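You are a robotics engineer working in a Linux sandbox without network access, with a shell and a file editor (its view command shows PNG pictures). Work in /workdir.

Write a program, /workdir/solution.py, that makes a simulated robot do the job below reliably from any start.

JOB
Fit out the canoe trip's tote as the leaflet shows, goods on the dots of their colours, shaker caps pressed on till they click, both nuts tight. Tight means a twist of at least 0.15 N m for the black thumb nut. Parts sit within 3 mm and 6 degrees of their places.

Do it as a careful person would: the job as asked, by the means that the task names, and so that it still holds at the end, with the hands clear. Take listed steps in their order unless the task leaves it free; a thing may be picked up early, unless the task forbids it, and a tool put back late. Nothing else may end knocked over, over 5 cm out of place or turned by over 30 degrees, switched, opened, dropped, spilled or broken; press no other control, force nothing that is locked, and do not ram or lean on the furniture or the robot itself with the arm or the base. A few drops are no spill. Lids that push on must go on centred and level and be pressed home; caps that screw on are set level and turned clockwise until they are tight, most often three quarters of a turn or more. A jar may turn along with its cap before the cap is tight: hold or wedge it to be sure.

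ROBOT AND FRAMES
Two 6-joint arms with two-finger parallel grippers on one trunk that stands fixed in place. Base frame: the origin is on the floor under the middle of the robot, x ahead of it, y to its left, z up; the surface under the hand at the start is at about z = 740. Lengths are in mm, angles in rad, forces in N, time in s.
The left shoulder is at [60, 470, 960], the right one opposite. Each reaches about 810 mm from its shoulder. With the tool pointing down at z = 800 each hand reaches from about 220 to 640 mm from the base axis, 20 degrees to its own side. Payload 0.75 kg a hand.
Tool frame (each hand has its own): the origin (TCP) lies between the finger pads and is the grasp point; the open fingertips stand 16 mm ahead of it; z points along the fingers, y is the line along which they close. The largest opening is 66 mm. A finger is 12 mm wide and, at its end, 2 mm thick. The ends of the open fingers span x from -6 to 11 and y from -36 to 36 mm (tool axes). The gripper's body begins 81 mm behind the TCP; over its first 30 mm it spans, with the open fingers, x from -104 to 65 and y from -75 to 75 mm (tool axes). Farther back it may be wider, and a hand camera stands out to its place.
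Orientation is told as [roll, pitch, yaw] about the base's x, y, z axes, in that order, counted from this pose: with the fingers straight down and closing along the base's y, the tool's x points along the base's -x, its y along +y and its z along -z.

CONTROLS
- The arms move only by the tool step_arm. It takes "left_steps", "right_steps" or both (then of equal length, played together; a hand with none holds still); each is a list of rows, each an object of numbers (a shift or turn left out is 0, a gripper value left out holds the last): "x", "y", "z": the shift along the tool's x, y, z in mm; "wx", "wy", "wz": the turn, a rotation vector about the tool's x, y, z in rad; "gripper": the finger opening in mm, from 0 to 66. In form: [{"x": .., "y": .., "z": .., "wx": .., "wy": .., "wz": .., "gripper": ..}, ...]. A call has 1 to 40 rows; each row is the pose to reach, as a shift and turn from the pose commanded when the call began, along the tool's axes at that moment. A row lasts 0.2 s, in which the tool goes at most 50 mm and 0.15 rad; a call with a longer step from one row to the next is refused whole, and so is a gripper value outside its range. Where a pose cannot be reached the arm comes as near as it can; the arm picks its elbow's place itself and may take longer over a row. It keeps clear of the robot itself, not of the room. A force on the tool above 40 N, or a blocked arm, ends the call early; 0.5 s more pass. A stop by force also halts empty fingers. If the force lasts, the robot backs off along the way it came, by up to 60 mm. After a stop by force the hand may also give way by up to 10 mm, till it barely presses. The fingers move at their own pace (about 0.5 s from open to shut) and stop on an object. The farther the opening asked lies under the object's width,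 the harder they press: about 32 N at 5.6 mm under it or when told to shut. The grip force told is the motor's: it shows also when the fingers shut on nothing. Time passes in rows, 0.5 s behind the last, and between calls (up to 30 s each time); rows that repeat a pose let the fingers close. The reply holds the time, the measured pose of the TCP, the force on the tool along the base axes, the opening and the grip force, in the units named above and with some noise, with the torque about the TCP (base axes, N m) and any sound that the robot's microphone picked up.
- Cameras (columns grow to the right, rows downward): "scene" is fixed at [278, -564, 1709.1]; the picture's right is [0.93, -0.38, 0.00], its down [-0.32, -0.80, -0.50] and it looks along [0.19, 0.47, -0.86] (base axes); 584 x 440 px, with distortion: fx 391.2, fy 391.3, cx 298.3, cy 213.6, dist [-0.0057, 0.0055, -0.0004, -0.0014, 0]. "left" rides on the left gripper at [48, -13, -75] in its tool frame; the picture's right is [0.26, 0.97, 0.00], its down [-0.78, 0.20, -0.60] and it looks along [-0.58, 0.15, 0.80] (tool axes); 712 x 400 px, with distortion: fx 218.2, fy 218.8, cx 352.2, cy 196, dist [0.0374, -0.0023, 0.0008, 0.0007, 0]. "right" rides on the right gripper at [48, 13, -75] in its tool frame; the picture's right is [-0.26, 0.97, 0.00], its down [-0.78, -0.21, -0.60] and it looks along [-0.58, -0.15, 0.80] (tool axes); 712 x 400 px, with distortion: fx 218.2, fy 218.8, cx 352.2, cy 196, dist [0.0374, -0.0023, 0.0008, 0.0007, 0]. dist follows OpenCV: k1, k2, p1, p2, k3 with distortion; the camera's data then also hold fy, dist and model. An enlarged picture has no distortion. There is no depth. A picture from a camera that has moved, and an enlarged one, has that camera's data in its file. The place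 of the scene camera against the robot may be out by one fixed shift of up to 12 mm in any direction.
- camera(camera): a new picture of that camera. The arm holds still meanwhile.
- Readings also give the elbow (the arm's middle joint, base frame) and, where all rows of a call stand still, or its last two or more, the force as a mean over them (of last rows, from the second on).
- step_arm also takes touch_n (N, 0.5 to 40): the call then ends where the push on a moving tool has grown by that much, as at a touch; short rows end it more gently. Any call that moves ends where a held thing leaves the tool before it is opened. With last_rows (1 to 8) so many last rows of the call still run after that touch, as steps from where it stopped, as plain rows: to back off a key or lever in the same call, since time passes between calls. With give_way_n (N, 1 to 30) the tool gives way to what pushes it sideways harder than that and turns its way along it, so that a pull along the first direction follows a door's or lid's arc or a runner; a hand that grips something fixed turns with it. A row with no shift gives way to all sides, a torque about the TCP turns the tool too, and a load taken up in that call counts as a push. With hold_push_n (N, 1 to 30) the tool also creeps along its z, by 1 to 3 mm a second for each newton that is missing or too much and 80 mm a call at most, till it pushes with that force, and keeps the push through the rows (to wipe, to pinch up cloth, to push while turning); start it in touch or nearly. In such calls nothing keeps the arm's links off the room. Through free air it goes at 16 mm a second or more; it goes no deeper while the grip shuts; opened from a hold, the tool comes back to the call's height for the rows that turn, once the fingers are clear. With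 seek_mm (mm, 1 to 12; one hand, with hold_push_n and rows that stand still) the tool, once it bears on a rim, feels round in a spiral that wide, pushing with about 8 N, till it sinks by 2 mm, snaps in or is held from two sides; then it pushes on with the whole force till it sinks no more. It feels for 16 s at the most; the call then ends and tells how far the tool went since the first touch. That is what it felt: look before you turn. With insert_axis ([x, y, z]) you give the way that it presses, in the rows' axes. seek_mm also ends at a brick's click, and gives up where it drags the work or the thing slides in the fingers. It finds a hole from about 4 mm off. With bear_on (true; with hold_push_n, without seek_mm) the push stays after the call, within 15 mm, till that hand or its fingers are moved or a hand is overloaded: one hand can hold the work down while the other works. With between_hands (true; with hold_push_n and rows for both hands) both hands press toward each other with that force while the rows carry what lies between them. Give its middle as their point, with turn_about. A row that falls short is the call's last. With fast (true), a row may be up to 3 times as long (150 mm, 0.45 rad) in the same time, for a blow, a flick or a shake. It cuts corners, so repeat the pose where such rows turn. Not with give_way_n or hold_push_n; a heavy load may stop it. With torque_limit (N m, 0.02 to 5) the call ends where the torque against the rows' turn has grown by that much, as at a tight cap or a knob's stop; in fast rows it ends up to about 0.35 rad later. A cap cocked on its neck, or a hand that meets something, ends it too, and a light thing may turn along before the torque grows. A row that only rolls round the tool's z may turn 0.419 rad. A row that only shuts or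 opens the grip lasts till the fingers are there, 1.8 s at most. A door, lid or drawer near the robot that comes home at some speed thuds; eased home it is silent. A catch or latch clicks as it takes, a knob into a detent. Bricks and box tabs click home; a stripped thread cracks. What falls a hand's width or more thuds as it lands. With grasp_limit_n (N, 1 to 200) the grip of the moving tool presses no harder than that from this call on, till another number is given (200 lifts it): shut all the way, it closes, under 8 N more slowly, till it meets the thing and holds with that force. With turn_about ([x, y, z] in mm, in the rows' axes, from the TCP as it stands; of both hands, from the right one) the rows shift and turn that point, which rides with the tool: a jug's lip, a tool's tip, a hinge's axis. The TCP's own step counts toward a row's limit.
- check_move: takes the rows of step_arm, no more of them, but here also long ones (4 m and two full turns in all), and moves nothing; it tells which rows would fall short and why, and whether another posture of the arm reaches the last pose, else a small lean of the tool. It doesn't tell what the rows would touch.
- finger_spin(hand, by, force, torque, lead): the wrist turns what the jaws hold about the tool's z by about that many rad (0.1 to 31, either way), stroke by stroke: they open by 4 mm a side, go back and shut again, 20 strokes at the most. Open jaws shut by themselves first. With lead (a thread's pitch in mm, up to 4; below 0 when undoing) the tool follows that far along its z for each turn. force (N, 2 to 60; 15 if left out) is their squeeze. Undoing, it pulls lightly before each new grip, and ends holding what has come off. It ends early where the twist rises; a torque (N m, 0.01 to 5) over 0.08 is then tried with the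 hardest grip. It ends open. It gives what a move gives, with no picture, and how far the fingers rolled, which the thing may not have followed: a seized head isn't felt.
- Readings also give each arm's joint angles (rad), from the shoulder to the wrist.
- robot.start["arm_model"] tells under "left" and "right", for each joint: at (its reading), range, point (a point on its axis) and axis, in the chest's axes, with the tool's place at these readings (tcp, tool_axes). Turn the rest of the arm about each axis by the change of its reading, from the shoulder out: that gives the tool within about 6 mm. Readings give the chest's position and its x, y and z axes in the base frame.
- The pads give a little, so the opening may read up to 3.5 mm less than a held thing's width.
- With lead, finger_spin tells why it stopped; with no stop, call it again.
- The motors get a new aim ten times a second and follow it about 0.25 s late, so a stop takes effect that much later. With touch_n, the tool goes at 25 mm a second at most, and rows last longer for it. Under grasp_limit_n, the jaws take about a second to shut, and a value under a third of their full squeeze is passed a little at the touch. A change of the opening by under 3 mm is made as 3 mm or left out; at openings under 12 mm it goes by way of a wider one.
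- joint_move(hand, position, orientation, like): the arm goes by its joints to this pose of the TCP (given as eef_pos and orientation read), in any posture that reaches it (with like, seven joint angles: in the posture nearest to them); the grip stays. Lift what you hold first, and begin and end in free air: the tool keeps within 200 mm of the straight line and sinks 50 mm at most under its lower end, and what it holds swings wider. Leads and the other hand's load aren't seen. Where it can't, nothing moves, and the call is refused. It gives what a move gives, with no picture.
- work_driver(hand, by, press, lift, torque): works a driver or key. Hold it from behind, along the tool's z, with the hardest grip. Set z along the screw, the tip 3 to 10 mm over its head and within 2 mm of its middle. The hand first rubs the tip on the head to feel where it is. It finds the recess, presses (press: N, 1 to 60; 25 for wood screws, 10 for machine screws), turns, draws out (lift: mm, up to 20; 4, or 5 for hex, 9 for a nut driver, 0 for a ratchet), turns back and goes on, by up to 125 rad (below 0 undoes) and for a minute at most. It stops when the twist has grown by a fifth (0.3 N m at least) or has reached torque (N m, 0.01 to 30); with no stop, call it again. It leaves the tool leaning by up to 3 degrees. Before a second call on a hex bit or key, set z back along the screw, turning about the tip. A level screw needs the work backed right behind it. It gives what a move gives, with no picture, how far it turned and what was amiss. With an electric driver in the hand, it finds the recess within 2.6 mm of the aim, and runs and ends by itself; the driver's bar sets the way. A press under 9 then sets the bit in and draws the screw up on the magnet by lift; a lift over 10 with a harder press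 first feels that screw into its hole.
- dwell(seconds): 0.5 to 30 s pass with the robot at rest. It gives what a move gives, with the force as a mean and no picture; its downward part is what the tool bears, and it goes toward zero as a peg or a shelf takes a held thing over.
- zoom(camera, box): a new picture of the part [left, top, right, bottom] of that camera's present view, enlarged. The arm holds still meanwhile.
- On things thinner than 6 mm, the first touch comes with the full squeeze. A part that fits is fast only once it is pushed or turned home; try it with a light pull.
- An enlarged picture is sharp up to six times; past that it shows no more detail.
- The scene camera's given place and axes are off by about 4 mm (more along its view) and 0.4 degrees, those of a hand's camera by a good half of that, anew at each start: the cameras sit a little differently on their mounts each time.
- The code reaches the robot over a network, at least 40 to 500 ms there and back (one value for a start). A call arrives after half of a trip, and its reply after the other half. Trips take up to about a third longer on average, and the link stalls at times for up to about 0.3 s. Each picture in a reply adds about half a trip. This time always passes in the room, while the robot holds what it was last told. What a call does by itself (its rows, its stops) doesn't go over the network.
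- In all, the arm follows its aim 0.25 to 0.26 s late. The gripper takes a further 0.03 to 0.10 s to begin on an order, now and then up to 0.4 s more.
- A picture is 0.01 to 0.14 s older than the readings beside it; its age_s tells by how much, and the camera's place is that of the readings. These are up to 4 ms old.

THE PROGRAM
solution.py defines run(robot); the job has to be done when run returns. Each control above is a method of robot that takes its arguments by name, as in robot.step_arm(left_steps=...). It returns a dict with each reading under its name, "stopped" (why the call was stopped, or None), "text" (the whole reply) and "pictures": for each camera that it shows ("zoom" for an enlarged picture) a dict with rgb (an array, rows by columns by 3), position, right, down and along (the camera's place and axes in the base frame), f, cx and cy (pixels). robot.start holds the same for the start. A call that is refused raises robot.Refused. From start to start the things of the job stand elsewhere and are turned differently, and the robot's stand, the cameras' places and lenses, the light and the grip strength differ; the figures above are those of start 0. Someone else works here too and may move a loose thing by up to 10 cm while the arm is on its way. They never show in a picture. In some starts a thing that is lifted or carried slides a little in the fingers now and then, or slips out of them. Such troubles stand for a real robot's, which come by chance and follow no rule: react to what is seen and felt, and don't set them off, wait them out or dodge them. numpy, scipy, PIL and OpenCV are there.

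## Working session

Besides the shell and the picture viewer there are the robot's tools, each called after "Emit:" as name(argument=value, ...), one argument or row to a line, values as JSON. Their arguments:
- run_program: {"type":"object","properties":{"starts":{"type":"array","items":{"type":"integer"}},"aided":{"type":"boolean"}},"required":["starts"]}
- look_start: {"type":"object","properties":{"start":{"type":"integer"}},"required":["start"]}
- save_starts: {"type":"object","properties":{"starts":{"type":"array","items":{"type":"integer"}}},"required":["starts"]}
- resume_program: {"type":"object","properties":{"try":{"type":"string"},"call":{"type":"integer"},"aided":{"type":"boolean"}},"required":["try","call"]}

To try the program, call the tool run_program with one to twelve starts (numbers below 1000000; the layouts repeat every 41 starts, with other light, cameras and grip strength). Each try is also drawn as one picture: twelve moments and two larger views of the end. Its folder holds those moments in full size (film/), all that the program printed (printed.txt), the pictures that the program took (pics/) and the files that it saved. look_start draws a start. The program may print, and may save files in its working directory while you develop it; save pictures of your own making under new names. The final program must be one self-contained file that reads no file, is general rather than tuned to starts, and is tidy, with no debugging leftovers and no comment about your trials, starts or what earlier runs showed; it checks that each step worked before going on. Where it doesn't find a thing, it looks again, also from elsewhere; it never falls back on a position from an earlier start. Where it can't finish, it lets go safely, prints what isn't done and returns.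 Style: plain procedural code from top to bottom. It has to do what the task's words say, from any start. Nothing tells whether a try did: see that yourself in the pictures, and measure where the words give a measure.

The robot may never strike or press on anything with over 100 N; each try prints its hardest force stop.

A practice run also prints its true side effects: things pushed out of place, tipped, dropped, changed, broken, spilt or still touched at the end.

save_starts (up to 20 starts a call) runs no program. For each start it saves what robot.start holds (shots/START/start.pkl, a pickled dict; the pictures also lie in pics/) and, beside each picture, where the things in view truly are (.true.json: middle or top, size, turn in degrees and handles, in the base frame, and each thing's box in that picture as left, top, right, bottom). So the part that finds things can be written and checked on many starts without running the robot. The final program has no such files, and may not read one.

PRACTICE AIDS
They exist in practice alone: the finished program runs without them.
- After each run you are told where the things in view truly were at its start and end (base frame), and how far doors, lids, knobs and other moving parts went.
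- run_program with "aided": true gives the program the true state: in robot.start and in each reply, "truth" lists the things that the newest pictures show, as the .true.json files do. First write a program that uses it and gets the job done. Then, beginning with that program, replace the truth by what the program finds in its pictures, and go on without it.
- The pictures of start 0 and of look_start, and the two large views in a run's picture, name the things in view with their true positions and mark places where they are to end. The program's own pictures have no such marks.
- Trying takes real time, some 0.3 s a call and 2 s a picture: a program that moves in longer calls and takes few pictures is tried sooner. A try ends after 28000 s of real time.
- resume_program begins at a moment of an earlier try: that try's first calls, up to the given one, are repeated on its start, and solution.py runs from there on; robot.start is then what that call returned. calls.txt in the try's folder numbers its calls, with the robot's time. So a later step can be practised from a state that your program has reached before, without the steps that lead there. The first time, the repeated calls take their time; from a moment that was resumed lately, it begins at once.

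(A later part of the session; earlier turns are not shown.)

```bash
cd /workdir/dev; cat src/01_base.py src/02_motion.py
```

```text
"""Fit out the canoe trip's tote: dividers, goods, shaker caps, carrying bar and thumb nuts.

Poses are 4 x 4 matrices in the base frame, lengths are in mm and angles in rad. A thing is a dict with
its kind, its name and its pose; its frame lies at the middle of its foot, with z up.
"""
import itertools
import math
import pickle, time, traceback  #DBG

import cv2
import numpy as np
from scipy.ndimage import gaussian_filter
from scipy.optimize import least_squares, linear_sum_assignment
from scipy.spatial import ConvexHull
from scipy.spatial.transform import Rotation

TABLE = 740.0
HANDS = ("left", "right")
SIDE = {"left": 1.0, "right": -1.0}
OTHER = {"left": "right", "right": "left"}
UP = np.array([0.0, 0.0, 1.0])

STATE = {}
ARMS = {}
THINGS = []
MISSING = []
LOG = []  #DBG
def dbg(*a):  #DBG
    with open('dbg.txt', 'a') as f: print(f"[{STATE.get('calls', 0)} {STATE.get('time', 0):.0f}s]", *[np.round(v, 2).tolist() if isinstance(v, (np.ndarray, float, np.floating)) else v for v in a], file=f)  #DBG
def six(T): return np.r_[T[:3, 3], np.degrees(turn_of(T))]  #DBG


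class Trouble(Exception):
    """A step did not come out as it should."""


# ---------------------------------------------------------------- poses

def rot_x(a):
    c, s = math.cos(a), math.sin(a)
    return np.array([[1.0, 0, 0], [0, c, -s], [0, s, c]])


def rot_y(a):
    c, s = math.cos(a), math.sin(a)
    return np.array([[c, 0, s], [0, 1.0, 0], [-s, 0, c]])


def rot_z(a):
    c, s = math.cos(a), math.sin(a)
    return np.array([[c, -s, 0], [s, c, 0], [0, 0, 1.0]])


def rot_about(w):
    angle = math.sqrt(w[0] ** 2 + w[1] ** 2 + w[2] ** 2)
    if angle < 1e-15:
        return np.eye(3)
    k = np.array([[0, -w[2], w[1]], [w[2], 0, -w[0]], [-w[1], w[0], 0]]) / angle
    return np.eye(3) + math.sin(angle) * k + (1 - math.cos(angle)) * k @ k


def pose(place=(0, 0, 0), axes=None):
    T = np.eye(4)
    T[:3, 3] = place
    if axes is not None:
        T[:3, :3] = axes
    return T


def flat(x, y, yaw=0.0, z=TABLE):
    return pose((x, y, z), rot_z(yaw))


def inverse(T):
    return pose(-T[:3, :3].T @ T[:3, 3], T[:3, :3].T)


def apply(T, points):
    return np.asarray(points, float) @ T[:3, :3].T + T[:3, 3]


def shifted(T, by):
    return pose(T[:3, 3] + by, T[:3, :3])


def turn_of(T):
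    return Rotation.from_matrix(T[:3, :3]).as_rotvec()


def twist_of(T):
    return np.concatenate([T[:3, 3], turn_of(T)])


def twisted(x):
    return pose(x[:3], rot_about(x[3:6]))


def yaw_of(T):
    return math.atan2(T[1, 0], T[0, 0])


def tilt_of(T):
    return math.acos(min(1.0, max(-1.0, T[2, 2])))


def heading(a):
    return np.array([math.cos(a), math.sin(a), 0.0])


def between(A, B, t):
    return pose(A[:3, 3] + t * (B[:3, 3] - A[:3, 3]), A[:3, :3] @ rot_about(t * turn_of(inverse(A) @ B)))


def pointing_down(yaw, lean=0.0):
    """Tool axes with the camera looking toward yaw, and the fingers leaning that way by lean."""
    return rot_z(yaw) @ rot_y(math.pi - lean)


# ---------------------------------------------------------------- kinematics

UPPER_ARM = np.array([60.0, 0.0, 300.0])
FOREARM = 300.0
WRIST_TO_TCP = 200.0
SHOULDER = {hand: np.array([60.0, 470.0 * SIDE[hand], 960.0]) for hand in HANDS}
JOINT_LOW = np.array([-2.9, -1.7, 0.5, -2.2, 0.2, -2.92])
JOINT_HIGH = np.array([2.9, 1.205, 2.75, 2.2, 2.12, 2.92])
LEEWAY = np.array([1.0, 0.05, 1.0, 1.0, 0.5, 1.0])
MOUNT = {hand: pose((47.72, -12.63 * SIDE[hand], -75.0),
                    rot_z(-math.pi / 2 - 0.2587 * SIDE[hand]) @ rot_x(0.6395) @ rot_z(math.pi)) for hand in HANDS}


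def outward(hand, P):
    """The direction from a hand's shoulder to a place, seen from above."""
    return math.atan2(P[1, 3] - SHOULDER[hand][1], P[0, 3] - SHOULDER[hand][0])


def links(hand, q):
    """The elbow, the wrist and the tool pose at these six joint angles."""
    way = -SIDE[hand]
    axes = rot_z(way * q[0]) @ rot_y(q[1])
    elbow = SHOULDER[hand] + axes @ UPPER_ARM
    axes = axes @ rot_y(q[2])
    wrist = elbow + FOREARM * axes[:, 2]
    axes = axes @ rot_z(way * q[3]) @ rot_y(q[4]) @ rot_z(way * q[5])
    return elbow, wrist, pose(wrist + WRIST_TO_TCP * axes[:, 2], axes)


def forward(hand, q):
    return links(hand, q)[2]


def backward(hand, T):
    """The joint angles, elbow up, for a tool pose; beyond its reach the arm is taken as stretched."""
    way = -SIDE[hand]
    x, y, z = T[:3, 3] - WRIST_TO_TCP * T[:3, 2] - SHOULDER[hand]
    upper, crook = math.hypot(UPPER_ARM[0], UPPER_ARM[2]), math.atan2(UPPER_ARM[0], UPPER_ARM[2])
    bend = math.acos(min(1.0, max(-1.0, (x * x + y * y + z * z - upper ** 2 - FOREARM ** 2) / (2 * upper * FOREARM))))
    swing = math.atan2(y, x)
    lift = (math.atan2(math.hypot(x, y), z) - crook
            - math.atan2(FOREARM * math.sin(bend), upper + FOREARM * math.cos(bend)))
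    W = (rot_z(swing) @ rot_y(lift + bend + crook)).T @ T[:3, :3]
    return np.array([way * swing, lift, bend + crook, way * math.atan2(W[1, 2], W[0, 2]),
                     math.acos(min(1.0, max(-1.0, W[2, 2]))), way * math.atan2(W[2, 1], -W[2, 0])])


def joint_errors(q, trim):
    """How far the links truly stand from the motors' readings: offsets, sag under their weight and gearing."""
    fore = q[1] + q[2]
    on_wrist = 0.7 * (math.sin(fore) * math.cos(q[4]) + math.cos(fore) * math.sin(q[4]) * math.cos(q[3]))
    on_elbow = 3.7 * math.sin(fore) + on_wrist
    on_shoulder = 6.4 * math.sin(q[1] + 0.2) + on_elbow
    on_roll = -0.7 * math.sin(fore) * math.sin(q[4]) * math.sin(q[3])
    load = np.array([0.0, on_shoulder - 7, on_elbow - 3.5, on_roll, on_wrist, 0.0])
    return trim[0:6] + trim[12:18] * load + trim[18:24] * (q - (0.7, 0.4, 1.2, 0.0, 1.3, 0.0))


def true_stand(hand, trim):
    return shifted(twisted(trim[24:30]), SHOULDER[hand]) @ pose(-SHOULDER[hand])


def true_tool(hand, q, trim=None):
    if trim is None:
        return ARMS[hand]["stand"] @ forward(hand, q + joint_errors(q, ARMS[hand]["trim"]))
    return true_stand(hand, trim) @ forward(hand, q + joint_errors(q, trim))


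def true_mount(hand, trim=None):
    return MOUNT[hand] @ twisted((ARMS[hand]["trim"] if trim is None else trim)[6:12])


def in_range(q, spare):
    return (q > JOINT_LOW + spare * LEEWAY).all() and (q < JOINT_HIGH - spare * LEEWAY).all()


def joints_for(hand, T, spare=0.0):
    """The motor angles that truly put the tool at T, or None where that is out of reach."""
    real = backward(hand, inverse(ARMS[hand]["stand"]) @ T)
    if real[2] < JOINT_LOW[2] - 0.1:
        return None
    q = real - joint_errors(real - ARMS[hand]["trim"][:6], ARMS[hand]["trim"])
    return q if in_range(q, spare) else None


# ---------------------------------------------------------------- motion

PLAY = np.array([4.5, 12.0, 8.0, 3.0, 4.0, 4.0]) * 1e-3
STIFFNESS = np.array([85.0, 235.0, 210.0, 25.0, 85.0, 10.0])
OPEN = 66.0
SPREAD = np.random.default_rng(0).random(20000)


def note(reply):
    """Take in the readings of a reply."""
    STATE["text"] = reply["text"]
    STATE['calls'] = STATE.get('calls', -1) + 1; STATE['time'] = reply.get('time_s', STATE.get('time', 0))  #DBG
    if 'truth' in reply: STATE['truth'] = reply['truth']  #DBG
    for hand in HANDS:
        if hand + "_eef_pos" in reply:
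            arm = ARMS[hand]
            axes = Rotation.from_euler("xyz", reply[hand + "_orientation"]).as_matrix() @ pointing_down(0.0)
            arm["read"] = pose(reply[hand + "_eef_pos"], axes)
            arm["q"] = backward(hand, pose(arm["read"][:3, 3] + arm["bias"][:3], rot_about(arm["bias"][3:]) @ axes))
            arm["width"] = reply[hand + "_width"]
            arm["force"] = np.array(reply[hand + "_contact_force"])
            arm["torque"] = np.array(reply[hand + "_wrist_torque"])
            carry_along(hand)
    return reply


def carry_along(hand):
    held = ARMS[hand]["held"]
    if held is not None:
        held["pose"] = tool(hand) @ held["in hand"]


def wake(robot):
    STATE.clear()
    STATE["robot"] = robot
    THINGS.clear()
    MISSING.clear()
    for hand in HANDS:
        ARMS[hand] = {"trim": np.zeros(30), "stand": np.eye(4), "bias": np.zeros(6), "slack": np.zeros(6),
                      "held": None, "looks": 0}
    note(robot.start)
    for arm in ARMS.values():
        arm["aim"] = arm["q"].copy()


def tool(hand):
    return true_tool(hand, ARMS[hand]["q"])


def restart(hand):
    """After a stop, or a move that the robot made by itself, the command lies where the arm is."""
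    ARMS[hand].update(aim=ARMS[hand]["q"].copy(), slack=np.zeros(6))


def play_rows(hand, path, pressing=False, **options):
    """Send one row for each set of joint angles, leading each joint by the play that its friction takes up."""
    arm = ARMS[hand]
    while len(path):
        start = inverse(forward(hand, arm["aim"] + arm["slack"]))
        aim, slack, rows = arm["aim"], arm["slack"], []
        for q in path[:40]:
            lead = np.clip(slack + 4 * (q - aim), -PLAY, PLAY)
            step = twist_of(start @ forward(hand, q + lead))
            if rows and np.linalg.norm(step[3:]) > 2.6:
                break
            aim, slack = q, lead
            rows.append(dict(zip(("x", "y", "z", "wx", "wy", "wz"), map(float, step))))
        path = path[len(rows):]
        reply = note(STATE["robot"].step_arm(**{hand + "_steps": rows}, **options))
        arm.update(aim=aim if pressing else arm["q"].copy(), slack=slack)
        extra = [l for l in reply['text'].split('\n') if not l.startswith(('time_s', 'left_', 'right_', 'chest')) and 'joints allow' not in l]  #DBG
        if extra: dbg('  !!', hand, extra)  #DBG
        if STATE.get('trace'): dbg('      rows', hand, len(rows), 'miss', tool(hand)[:3, 3] - true_tool(hand, aim)[:3, 3], 'F', arm['force'], 'w', arm['width'])  #DBG
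        if reply["stopped"] or "out of reach" in reply["text"]:
            restart(hand)
            return False
    return True


def paced(hand, path, pace):
    """Fill in a path of joint angles so that no row is longer than pace, with a gentle start and end."""
    path = np.array(path)
    fine = np.concatenate([np.linspace(a, b, 2 + int(np.abs(b - a).max() / 0.05))[1:] for a, b in zip(path, path[1:])])
    fine = np.vstack([path[:1], fine])
    poses = [forward(hand, q) for q in fine]
    steps = [max(np.linalg.norm(b[:3, 3] - a[:3, 3]) / pace,
                 np.linalg.norm(b[:3, :3] - a[:3, :3]) / 1.414 / (pace / 330),
                 1e-6) for a, b in zip(poses, poses[1:])]
    along = np.concatenate([[0], np.cumsum(steps)])
    count = int(along[-1] + (2.0 if along[-1] > 1 else 1.0))
    weights = np.minimum(1.0, np.minimum(np.arange(count), np.arange(count)[::-1]) * 0.5 + 0.5)
    marks = np.cumsum(weights) / weights.sum() * along[-1]
    return [np.array([np.interp(mark, along, joint) for joint in fine.T]) for mark in marks]


def sweep(hand, path, pace=30.0, **options):
    return play_rows(hand, paced(hand, [ARMS[hand]["aim"], *path], pace), **options)


def line_to(hand, A, B, spacing=10.0):
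    """Joint angles along the straight line from A to B, or None where it leaves the arm's reach."""
    count = 1 + int(max(np.linalg.norm(B[:3, 3] - A[:3, 3]), 150 * np.linalg.norm(turn_of(inverse(A) @ B))) / spacing)
    path = [joints_for(hand, between(A, B, (i + 1) / count), -0.07) for i in range(count)]
    if any(q is None for q in path) or any(np.abs(a - b).max() > 1 for a, b in zip(path, path[1:])):
        return None
    return path


def posture(hand, T):
    q = joints_for(hand, T, -0.07)
    if q is None:
        raise Trouble(f"the {hand} hand can't reach its place")
    return q


def aimed(hand):
    return true_tool(hand, ARMS[hand]["aim"])


def glide(hand, T, pace=15.0, **options):
    """Move the tool along a straight line to T."""
    path = line_to(hand, aimed(hand), T, min(pace, 10.0))
    if path is None:
        raise Trouble(f"the {hand} hand can't reach along its line")
    return sweep(hand, path, pace, **options)


def set_fingers(hand, width, **options):
    """Open or shut the fingers while the arm keeps its command."""
    note(STATE["robot"].step_arm(**{hand + "_steps": [{"gripper": float(width)}] * 3}, **options))


def close_on(hand, width):
    """Bring the fingers gently up to a thing of that width, then squeeze it."""
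    openings = [width + 2, width - 1.5, width - 4.5] if width > 16 else []
    note(STATE["robot"].step_arm(**{hand + "_steps": [{"gripper": float(w)} for w in openings + [0, 0, 0]]}))


def press(hand, point, forces):
    """Push straight down at a point with each force in turn until a snap is heard, and ease off again.

    Each joint is sent as far beyond its place as its share of the load bends it, so nothing pushes sideways.
    """
    arm = ARMS[hand]
    start, local, heard = arm["q"].copy(), apply(inverse(tool(hand)), point), False
    levers = np.array([point[2] - apply(true_tool(hand, start + 1e-4 * unit), local)[2] for unit in np.eye(6)]) / 0.1
    for force in forces:
        goal = start + force * levers / STIFFNESS
        went = play_rows(hand, [*np.linspace(arm["aim"], goal, 6)[1:], goal], pressing=True)
        heard = "snap" in STATE["text"]
        dbg('    press', force, apply(tool(hand), local) - point, arm['force'])  #DBG
        if heard or not went:
            break
    play_rows(hand, np.linspace(arm["aim"], arm["q"], 6)[1:])
    return heard


def roll(hand, by, step, **options):
    """Turn the wrist alone, clockwise as the hand sees it; returns whether it went all the way."""
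    aim = ARMS[hand]["aim"]
    goal = aim + (0, 0, 0, 0, 0, -SIDE[hand] * by)
    return play_rows(hand, [*np.linspace(aim, goal, 2 + int(abs(by) / step))[1:], goal, goal], pressing=True, **options)


def settle(hand, T, marks, within, way=UP):
    """Bring the tool down to T so that the marks (tool frame) are right to within that much sideways.

    A joint stops most evenly when it has been running, so every try comes from above with a slight turn that
    keeps all joints moving. What is left of the miss is averaged over the tries and taken out.
    """
    arm, goal, middle = ARMS[hand], posture(hand, T), apply(T, np.mean(marks, axis=0))
    starts = [joints_for(hand, pose(middle + 13 * way, rot_about(0.035 * turn - 0.0175)) @ pose(-middle) @ T, -0.15)
              for turn in SPREAD[:180].reshape(-1, 3)]
    run = max((goal - q for q in starts if q is not None),
              key=lambda run: np.abs(run / (5, 9, 9, 13, 13, 3)).min(), default=0 * goal)
    for attempt in range(14):
        rows = paced(hand, [arm["aim"], goal - run], 15.0)
        rows += [goal - run * t for t in (1.0, 0.72, 0.46, 0.24, 0.08, 0.0)]
        if not play_rows(hand, rows, pressing=True):
            raise Trouble(f"the {hand} hand met something")
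        arm["aim"] = arm["aim"] + (arm["q"] - arm["aim"]) / min(attempt + 1.3, 4)
        miss = apply(tool(hand), marks) - apply(T, marks)
        allowed = within * (1 + 0.08 * attempt)
        if np.linalg.norm(miss[:, :2], axis=1).max() < allowed and np.abs(miss[:, 2]).max() < 0.6 + allowed:
            break
    dbg('    settle', hand, attempt + 1, np.linalg.norm(miss[:, :2], axis=1).max(), miss[:, 2])  #DBG
```

```bash
cd /workdir/dev; cat src/03_shapes.py src/04_travel.py
```

```text
# ---------------------------------------------------------------- shapes
# A shape holds convex solids (as planes), points on its sharp edges with their directions, and barrels:
# round parts (one end, its radius, the other end, its radius) whose outline depends on the view.

PLANES = 20
FLOOR = 9.0
WALL = 52.0
POST = 150.0
STUD = 176.0
STUD_X = 146.5
PITCH = 66.0
DOT_RADIUS = 16.75
RACK_ROWS = (0.0, 40.0, 80.0, 120.0)
GOODS = {
    "oil flask": ("flask", -1.5, 0.5, (0.09, 0.08, -0.56)),
    "syrup flask": ("flask", -0.5, 0.5, (0.01, -0.41, -0.69)),
    "soap flask": ("flask", 0.5, 0.5, (-0.90, -0.32, 0.37)),
    "match tin": ("tin", 1.5, 0.5, (-0.28, -0.10, 0.23)),
    "salt shaker": ("shaker", -1.5, -0.5, (0.32, 0.49, 0.74)),
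    "pepper shaker": ("shaker", -0.5, -0.5, (-0.87, -0.71, -0.40)),
    "cinnamon shaker": ("shaker", 0.5, -0.5, (-0.23, -0.51, -0.54)),
    "chili shaker": ("shaker", 1.5, -0.5, (-0.01, -0.83, -0.67)),
}
DOTS = np.array([(column * PITCH, row * PITCH, FLOOR) for _, column, row, _ in GOODS.values()])
DOT_TINTS = np.array([tint for *_, tint in GOODS.values()])


def hull(corners):
    corners = np.asarray(corners, float)
    planes = ConvexHull(corners).equations
    planes = planes[np.unique(np.round(planes * (200, 200, 200, 5)), axis=0, return_index=True)[1]]
    assert len(planes) <= PLANES, len(planes)  #DBG
    middle = (corners.min(0) + corners.max(0)) / 2
    return np.resize(planes, (PLANES, 4)), middle, np.linalg.norm(corners - middle, axis=1).max(), corners


def block(xs, ys, zs):
    return hull([(x, y, z) for x in xs for y in ys for z in zs])


def drum(x, y, z0, r0, z1, r1):
    turns = np.arange(16) * math.pi / 8
    return hull([(x + r * math.cos(a), y + r * math.sin(a), z) for z, r in ((z0, r0), (z1, r1)) for a in turns])


def edge(*corners):
    rows = []
    for a, b in zip(np.array(corners, float), np.array(corners[1:], float)):
        length = np.linalg.norm(b - a)
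        count = max(1, round(length))
        rows += [np.concatenate([a + (b - a) * (i + 0.5) / count, (b - a) / length]) for i in range(count)]
    return np.array(rows)


def ring(x, y, z, radius):
    a = np.linspace(0, 2 * math.pi, max(12, round(2 * math.pi * radius)), endpoint=False)
    return np.column_stack([x + radius * np.cos(a), y + radius * np.sin(a), 0 * a + z, -np.sin(a), np.cos(a), 0 * a])


def shape(solids, edges=(), barrels=()):
    planes, middles, radii, corners = zip(*solids)
    return {"planes": np.array(planes), "middles": np.array(middles), "radii": np.array(radii), "corners": corners,
            "barrels": list(barrels), "edges": np.vstack(list(edges) + [np.zeros((0, 6))])}


def tote_shape():
    solids = [block((-139.5, 139.5), (-73.5, 73.5), (0, FLOOR))]
    edges = [ring(x, y, z + 0.2, DOT_RADIUS) for x, y, z in DOTS] + [edge((-129.5, -68.5, WALL), (129.5, -68.5, WALL))]
    barrels = []
    for s in (-1, 1):
        solids += [block((-139.5, 139.5), (63.5 * s, 73.5 * s), (0, WALL)),
                   block((129.5 * s, 139.5 * s), (-73.5, 73.5), (0, WALL)),
                   hull([(s * STUD_X + u * a, v * b, z) for u in (-1, 1) for v in (-1, 1)
                         for a, b in ((7, 11.8), (5.8, 13)) for z in (4, POST)]),
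                   drum(s * STUD_X, 0, POST, 3, STUD, 3)]
        barrels += [((s * STUD_X, 0, POST + 2), 2.9, (s * STUD_X, 0, STUD - 2), 2.9)]
        barrels += [((s * STUD_X + u, v, WALL + 10), 2, (s * STUD_X + u, v, POST - 4), 2)
                    for u in (-5, 5) for v in (-11, 11)]
        edges += [edge((-139, 73.5 * s, WALL), (139, 73.5 * s, WALL))]
        for x in (-PITCH, 0, PITCH):
            for u in (-1, 1):
                edges += [edge((x + 4.3 * u, 63.5 * s, WALL), (x + 4.3 * u, 68.5 * s, WALL)),
                          edge((x + 2.9 * u, 63.5 * s, FLOOR + 10), (x + 2.9 * u, 63.5 * s, WALL - 4))]
        for a, b in ((-129.5, -70.3), (-61.7, -4.3), (4.3, 61.7), (70.3, 129.5)):
            edges += [edge((a, 63.5 * s, WALL), (b, 63.5 * s, WALL))]
        for v in (-1, 1):
            edges += [edge((129.5 * s, 63.5 * v, WALL), (129.5 * s, 4.3 * v, WALL), (134.5 * s, 4.3 * v, WALL)),
                      edge((139.5 * s, 73 * v, WALL), (139.5 * s, 15 * v, WALL)),
                      edge((129.5 * s, 2.9 * v, FLOOR + 10), (129.5 * s, 2.9 * v, WALL - 4))]
    return shape(solids, edges, barrels)


def turned_shape(profile, rings):
    """A round thing, from the (height, radius) corners of its profile and those that show as rings."""
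    parts = [(z0, r0, z1, r1) for (z0, r0), (z1, r1) in zip(profile, profile[1:]) if z1 > z0]
    return shape([drum(0, 0, *part) for part in parts], [ring(0, 0, z, r) for z, r in rings],
                 [((0, 0, z0), r0, (0, 0, z1), r1) for z0, r0, z1, r1 in parts if z1 - z0 > 8])


def divider_shape(half, slots, mouth):
    """A divider whose slots open toward its top (mouth 1) or its foot (mouth -1)."""
    open_z, root_z, shut_z = 30 + 29.8 * mouth, 30 - 0.5 * mouth, 30 - 29.8 * mouth
    ends = [-half] + [x + d for x in slots for d in (-2.9, 2.9)] + [half]
    solids = [block((-half, half), (-2.5, 2.5), (shut_z, root_z))]
    solids += [block(span, (-2.5, 2.5), (shut_z, open_z)) for span in zip(ends[::2], ends[1::2])]
    edges = [edge((x, -2.5, 59.8), (x, 2.5, 59.8)) for x in (-half, half)]
    for y in (-2.5, 2.5):
        edges += [edge((-half + 2, y, shut_z), (half - 2, y, shut_z))]
        edges += [edge((a + 2, y, open_z), (b - 2, y, open_z)) for a, b in zip(ends[::2], ends[1::2])]
        edges += [edge((x, y, 2), (x, y, 59.8)) for x in (-half, half)]
        edges += [edge((x, y, root_z), (x, y, open_z - 2 * mouth)) for x in ends[1:-1]]
    return shape(solids, edges)


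def bar_shape():
    solids = [hull([(x, s * y, 8 + t * z)
                    for x in (-136, 136) for s in (-1, 1) for t in (-1, 1) for y, z in ((12, 5), (9, 8))])]
    barrels = [((-130, y, z), 4.7, (130, y, z), 4.7) for y in (-7, 7) for z in (5, 11)]
    edges = []
    for x in (-STUD_X, STUD_X):
        solids.append(drum(x, 0, 0, 13, 16, 13))
        barrels.append(((x, 0, 0), 12.9, (x, 0, 16), 12.9))
        edges += [ring(x, 0, 0, 12.9), ring(x, 0, 16, 12.9)] + [ring(x, 0, 16, 3.67)] * 2
    return shape(solids, edges, barrels)


def finger_shape(s):
    rows = ((16.5, -2, 8.5, 0, 2), (-35, -21, 23, 4.5, 24.5), (-50, -27, 30, 6.5, 27), (-81, -25, 25, 7.5, 28))
    return shape([hull([(x, s * y, z) for z, x0, x1, y0, y1 in rows for x in (x0, x1) for y in (y0, y1)])])


def palm_shape(s):
    return shape([block((-18, 18), (-75, 75), (-96, -80)), block((38, 65), (-26 * s, 0), (-90, -66)),
                  block((-104, -55), (-21, 21), (-137, -96)), block((-55, 60), (-21, 21), (-130, -96)),
                  drum(0, 0, -230, 45, -130, 45)])


SHAPES = {
    "table": shape([block((0, 690), (-650, 650), (-40, 0))],
                   [edge((350, 650, 0), (0, 650, 0), (0, -650, 0), (350, -650, 0))]),
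    "leaflet": shape([hull([(x, y, z) for y in (-212, 212) for x, z in ((0, 0), (152, 263), (200, 0))])],
                     [edge((0, -212, 0), (0, 212, 0)), edge((48.5, -202, 84), (48.5, 202, 84))]),
    "tote": tote_shape(),
    "long divider": divider_shape(133.8, (-PITCH, 0, PITCH), 1),
    "short divider": divider_shape(67.9, (0,), -1),
    "rack": shape([block((-76, 76), (-24, 144), (0, 8))]
                  + [block((28 * s, 52 * s), (y + 3.3 * t, y + 8.3 * t), (0, 22))
                     for s in (-1, 1) for t in (-1, 1) for y in RACK_ROWS]),
    "bar": bar_shape(),
    "shaker": turned_shape([(0, 23.9), (73.8, 23.9), (73.8, 18), (84, 18)],
                           [(0, 23.9), (73.8, 23.9), (73.8, 18), (84, 18)]),
    "capped shaker": turned_shape([(0, 23.9), (85, 23.9), (85, 22.9), (89, 22.9)],
                                  [(0, 23.9), (74.4, 23.9), (89, 22.9)]),
    "flask": turned_shape([(0, 24.3), (87.8, 24.3), (99.8, 14), (112.7, 14), (113.7, 13)],
                          [(0, 24.3), (87.8, 24.3), (99.8, 14), (113.7, 13)]),
    "tin": turned_shape([(0, 23.3), (84, 23.3), (84, 23.5), (93.5, 23.5), (95, 22)], [(0, 23.3), (84, 23.5), (95, 22)]),
    "cap": turned_shape([(0, 23.8), (10, 23.8), (10, 22.9), (14, 22.9)], [(0, 23.8), (0, 20.0), (14, 22.9)]),
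    "nut": turned_shape([(2.4, 13.7), (14.4, 13.6)], [(2.4, 13.7), (14.4, 13.5), (14.4, 3.37), (14.4, 3.37)]),
    "finger+": finger_shape(1),
    "finger-": finger_shape(-1),
    "left palm": palm_shape(1),
    "right palm": palm_shape(-1),
    "base": shape([block((-300, 168), (-585, 585), (700, 830))]
                  + [drum(x, y, 830, 100, 960, 100) for x, y, _ in SHOULDER.values()]),
    "limb": shape([drum(0, 0, -40, 45, FOREARM, 35)]),
}


def fingers(T, width):
    return [{"kind": "finger+", "pose": T @ pose((0, width / 2, 0))},
            {"kind": "finger-", "pose": T @ pose((0, -width / 2, 0))}]


def hand_parts(hand, T, width):
    return fingers(T, width) + [{"kind": hand + " palm", "pose": T}]


def arm_parts(hand, q, width):
    """The fingers, the palm and the two limbs of an arm, as things."""
    T = true_tool(hand, q)
    joints = [SHOULDER[hand], links(hand, q)[0], apply(T, (0, 0, -WRIST_TO_TCP))]
    parts = hand_parts(hand, T, width)
    for start, (x, y, z) in zip(joints, np.diff(joints, axis=0)):
        parts.append({"kind": "limb",
                      "pose": pose(start, rot_z(math.atan2(y, x)) @ rot_y(math.atan2(math.hypot(x, y), z)))})
    return parts


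def other_arm(hand):
    return arm_parts(OTHER[hand], ARMS[OTHER[hand]]["q"], ARMS[OTHER[hand]]["width"])


def all_but(things, *left_out):
    return [thing for thing in things if not any(thing is one for one in left_out)]


def forget(thing):
    THINGS[:] = all_but(THINGS, thing)


def lose(thing):
    forget(thing)
    MISSING.append(thing)


def lies(thing):
    return thing["pose"][2, 2] < 0.5


def middle_of(thing):
    return thing["pose"] @ pose(HOLDS[thing["kind"]][3] / 2 * UP)


def upside_down(thing):
    return thing["pose"] @ pose(HOLDS[thing["kind"]][3] * UP, rot_x(math.pi))


def on_its_side(kind, P):
    """The pose of a good that lies with its middle over the level frame P, and its top toward P's x."""
    return P @ pose((-HOLDS[kind][3] / 2, 0, 24), rot_y(math.pi / 2))


def footing(thing):
    """The frame about which a thing on the table may have shifted and turned: its own, or a level one where it lies."""
    return pose(middle_of(thing)[:3, 3]) if lies(thing) else thing["pose"]


def riders_of(thing):
    return [rider for rider in THINGS if rider.get("on") is thing]


def put(thing, T):
    """Give a thing a new pose; what stands on it goes along."""
    for rider in riders_of(thing):
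        rider["pose"] = T @ inverse(thing["pose"]) @ rider["pose"]
    thing["pose"] = T


def solids_of(things, grow=0.0):
    """The planes, middles and radii of all solids of these things, in the base frame."""
    planes, middles, radii = [np.zeros((0, PLANES, 4))], [np.zeros((0, 3))], [np.zeros(0)]
    for thing in things:
        form = SHAPES[thing["kind"]]
        planes.append(form["planes"] @ inverse(thing["pose"]) - (0, 0, 0, grow))
        middles.append(apply(thing["pose"], form["middles"]))
        radii.append(form["radii"] + 2 * abs(grow))
    return np.concatenate(planes), np.concatenate(middles), np.concatenate(radii)


def hidden(points, eye, solids):
    """Which of the points have one of the solids between them and the eye."""
    planes, middles, radii = solids
    rays = points - eye
    length = np.linalg.norm(rays, axis=1, keepdims=True)
    along = np.clip((rays / length) @ (middles - eye).T, 0, length)
    point, solid = np.nonzero(((middles - eye) ** 2).sum(1)
                              - along * (2 * (rays / length) @ (middles - eye).T - along) < radii ** 2)
    near = np.einsum("nkj,nj->nk", planes[solid, :, :3], points[point]) + planes[solid, :, 3]
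    far = (planes[..., :3] @ eye + planes[..., 3])[solid]
    cut = near / np.where(near == far, 1e-9, near - far)
    enter = np.where(near > 0, np.where(far > 0, 2.0, cut), 0.0).max(1, initial=0)
    leave = np.where((near <= 0) & (far > 0), cut, 1.0).min(1, initial=1)
    result = np.zeros(len(points), bool)
    result[point[enter < leave]] = True
    return result


# ---------------------------------------------------------------- keeping clear

FAR = 30.0
BASE = solids_of([{"kind": "base", "pose": np.eye(4)}])


def skin(corners, step):
    """Points about step apart on a convex solid, its corners and edges first."""
    count = int(2 * np.ptp(corners, axis=0).max() / step) + 1
    shares = np.array([(i, j, count - i - j) for i in range(count + 1) for j in range(count + 1 - i)]) / count
    shares = shares[np.argsort(-(shares == 0).sum(1), kind="stable")]
    points = np.einsum("sk,fkj->sfj", shares, corners[ConvexHull(corners).simplices]).reshape(-1, 3)
    return points[np.unique(np.floor(points / step), axis=0, return_index=True)[1]]


def skin_of(thing):
    form = SHAPES[thing["kind"]]
    if "skin" not in form:
        form["skin"] = np.vstack([skin(corners, max(6.0, radius / 7 if radius > 150 else min(11.0, radius / 7)))
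                                  for corners, radius in zip(form["corners"], form["radii"])])
    return form["skin"]


def gap(points, solids):
    """How far the points stay from the solids, up to FAR."""
    planes, low, high = solids[0], points.min(0), points.max(0)
    nearest = planes[..., :3] @ ((low + high) / 2) + planes[..., 3] - np.abs(planes[..., :3]) @ ((high - low) / 2)
    planes = planes[nearest.max(1, initial=-FAR) < FAR].transpose(1, 0, 2).reshape(-1, 4).astype(np.float32)
    depths = planes[:, :3] @ points.T.astype(np.float32) + planes[:, 3:]
    return float(depths.reshape(PLANES, -1).max(0).min(initial=FAR))


def room_for(parts, solids):
    return min(gap(apply(part["pose"], skin_of(part)), solids) for part in parts)


def off_base(hand, q):
    """How far the hand stays from the robot's own base, both truly and as the arm's controller reckons it."""
    tools = [T for T in (forward(hand, q), true_tool(hand, q)) if T[0, 3] < 430]
    return min([room_for(hand_parts(hand, T, OPEN), BASE) for T in tools], default=FAR)


def obstacles(hand):
    """The solids that this hand has to keep clear of."""
    things = solids_of(all_but(THINGS, ARMS[hand]["held"]))
    return tuple(np.concatenate(pair) for pair in zip(things, solids_of(other_arm(hand), 8.0)))


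def moving_parts(hand, q):
    parts, held = arm_parts(hand, q, ARMS[hand]["width"]), ARMS[hand]["held"]
    if held is not None:
        parts.append({"kind": held["kind"], "pose": parts[2]["pose"] @ held["in hand"]})
    return parts[:3] + parts[4:]


def leans_by(hand, q):
    """How far the held thing is from upright at these joint angles."""
    held = ARMS[hand]["held"]
    return math.pi if held is None else tilt_of(true_tool(hand, q) @ held["in hand"])


def leg(hand, a, b):
    """Joint angles along the line from a to b, with the wrist turned so that an upright thing in the hand stays so."""
    count, held = 1 + int(np.abs((b - a) * (600, 600, 450, 250, 250, 150)).max() / 12), ARMS[hand]["held"]
    path = list(np.linspace(a, b, count + 1))
    if max(leans_by(hand, a), leans_by(hand, b)) < 0.6:
        ups = [forward(hand, q)[:3, :3] @ held["in hand"][:3, 2] for q in path]
        for i in range(1, count):
            T, up = forward(hand, path[i]), ups[0] + (ups[-1] - ups[0]) * i / count
            axes = rot_about(np.cross(ups[i], up)) @ T[:3, :3]
            path[i] = backward(hand, pose(T[:3, 3] + WRIST_TO_TCP * (axes[:, 2] - T[:3, 2]), axes))
    return path


def leg_is_clear(hand, path, solids, ends, spare):
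    """Whether the arm can follow the path with room to spare; near the ends it need have no more room than there."""
    path = np.array(path)
    if not in_range(path, -0.1) or np.abs(np.diff(path, axis=0)).max() > 0.4:
        return False
    for q in path[np.argsort(SPREAD[:len(path)])]:
        parts = moving_parts(hand, q)
        wanted = min([spare] + [room - 1.5 + 0.1 * np.linalg.norm(parts[2]["pose"][:3, 3] - place)
                                for place, room in ends])
        if min(room_for(parts, solids), off_base(hand, q)) < wanted:
            return False
    return True


def raised(hand, q, rise):
    """Joint angles for the tool that much higher, leaning and drawn in as far as the arm's reach asks."""
    T = true_tool(hand, q)
    out = heading(outward(hand, T))
    for k in range(60):
        axes = rot_about(np.cross(out, UP) * min(0.0175 * k, 0.28)) @ T[:3, :3]
        higher = joints_for(hand, pose(T[:3, 3] + rise * UP - 7.5 * max(0, k - 16) * out, axes), -0.05)
        if higher is not None and np.abs(higher - q).max() < 1.5:
            return higher
    return None


def route(hand, start, goal, spare=14.0):
    """The legs of a clear way between two postures, over all that stands on the table; None if there is none."""
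    solids, known, rng = obstacles(hand), {}, np.random.default_rng(3)
    ends = [(true_tool(hand, q)[:3, 3], min(room_for(moving_parts(hand, q), solids), off_base(hand, q)))
            for q in (start, goal)]

    def legs_through(*stops):
        stops = [start] + [q for q in stops if q is not None] + [goal]
        for a, b in zip(stops, stops[1:]):
            key = a.tobytes() + b.tobytes()
            if key not in known:
                path = leg(hand, a, b)
                known[key] = path if leg_is_clear(hand, path, solids, ends, spare) else None
            if known[key] is None:
                return None
        return [known[a.tobytes() + b.tobytes()] for a, b in zip(stops, stops[1:])]

    rises, above = np.array([0, 25, 55, 90, 130, 180, 240]), []
    ceiling = TABLE + (125 if ARMS[hand]["held"] is None else 160)
    for q in (start, goal):
        lowest = min(apply(part["pose"], skin_of(part))[:, 2].min() for part in moving_parts(hand, q))
        least = max(0.0, ceiling - lowest) if np.linalg.norm(ends[0][0] - ends[1][0]) > 90 else 0.0
        above.append([raised(hand, q, rise) if rise else None for rise in least + rises])
    for i, j in sorted(np.ndindex(len(rises), len(rises)), key=sum):
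        legs = legs_through(above[0][i], above[1][j])
        if legs:
            return legs
    for _ in range(150):
        a, b = (side[rng.integers(5)] for side in above)
        middle = raised(hand, (start + goal) / 2 + rng.normal(size=6) * (0.3, 0.15, 0.3, 0, 0, 0.5),
                        rng.uniform(40, 220))
        if middle is not None and leans_by(hand, middle) < 0.45 + 2 * max(leans_by(hand, q) for q in (start, goal)):
            legs = legs_through(a, middle, b)
            if legs:
                return legs
    return route(hand, start, goal, 0.45 * spare) if spare > 4 else None


def follow(hand, legs):
    pace = 40.0 if ARMS[hand]["held"] is None else 25.0
    if not play_rows(hand, [q for path in legs for q in paced(hand, path, pace) + [path[-1]]]):
        raise Trouble(f"the {hand} hand was stopped on its way")


def parking(hand):
    return joints_for(hand, pose((290, 430 * SIDE[hand], 1090), pointing_down(0.0)))


def park(hand):
    """Draw the hand back to its own side, high above everything."""
    if np.abs(ARMS[hand]["q"] - parking(hand)).max() > 0.15:
        legs = route(hand, ARMS[hand]["aim"], parking(hand))
        if legs is None:
            raise Trouble(f"the {hand} hand can't draw back")
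        follow(hand, legs)


def travel(hand, goal):
    """Take the hand to a posture by a clear way, with the other one out of that way unless it holds something."""
    if ARMS[OTHER[hand]]["held"] is None:
        park(OTHER[hand])
    legs = route(hand, ARMS[hand]["aim"], goal)
    if legs is None:
        raise Trouble(f"the {hand} hand finds no clear way")
    follow(hand, legs)
```

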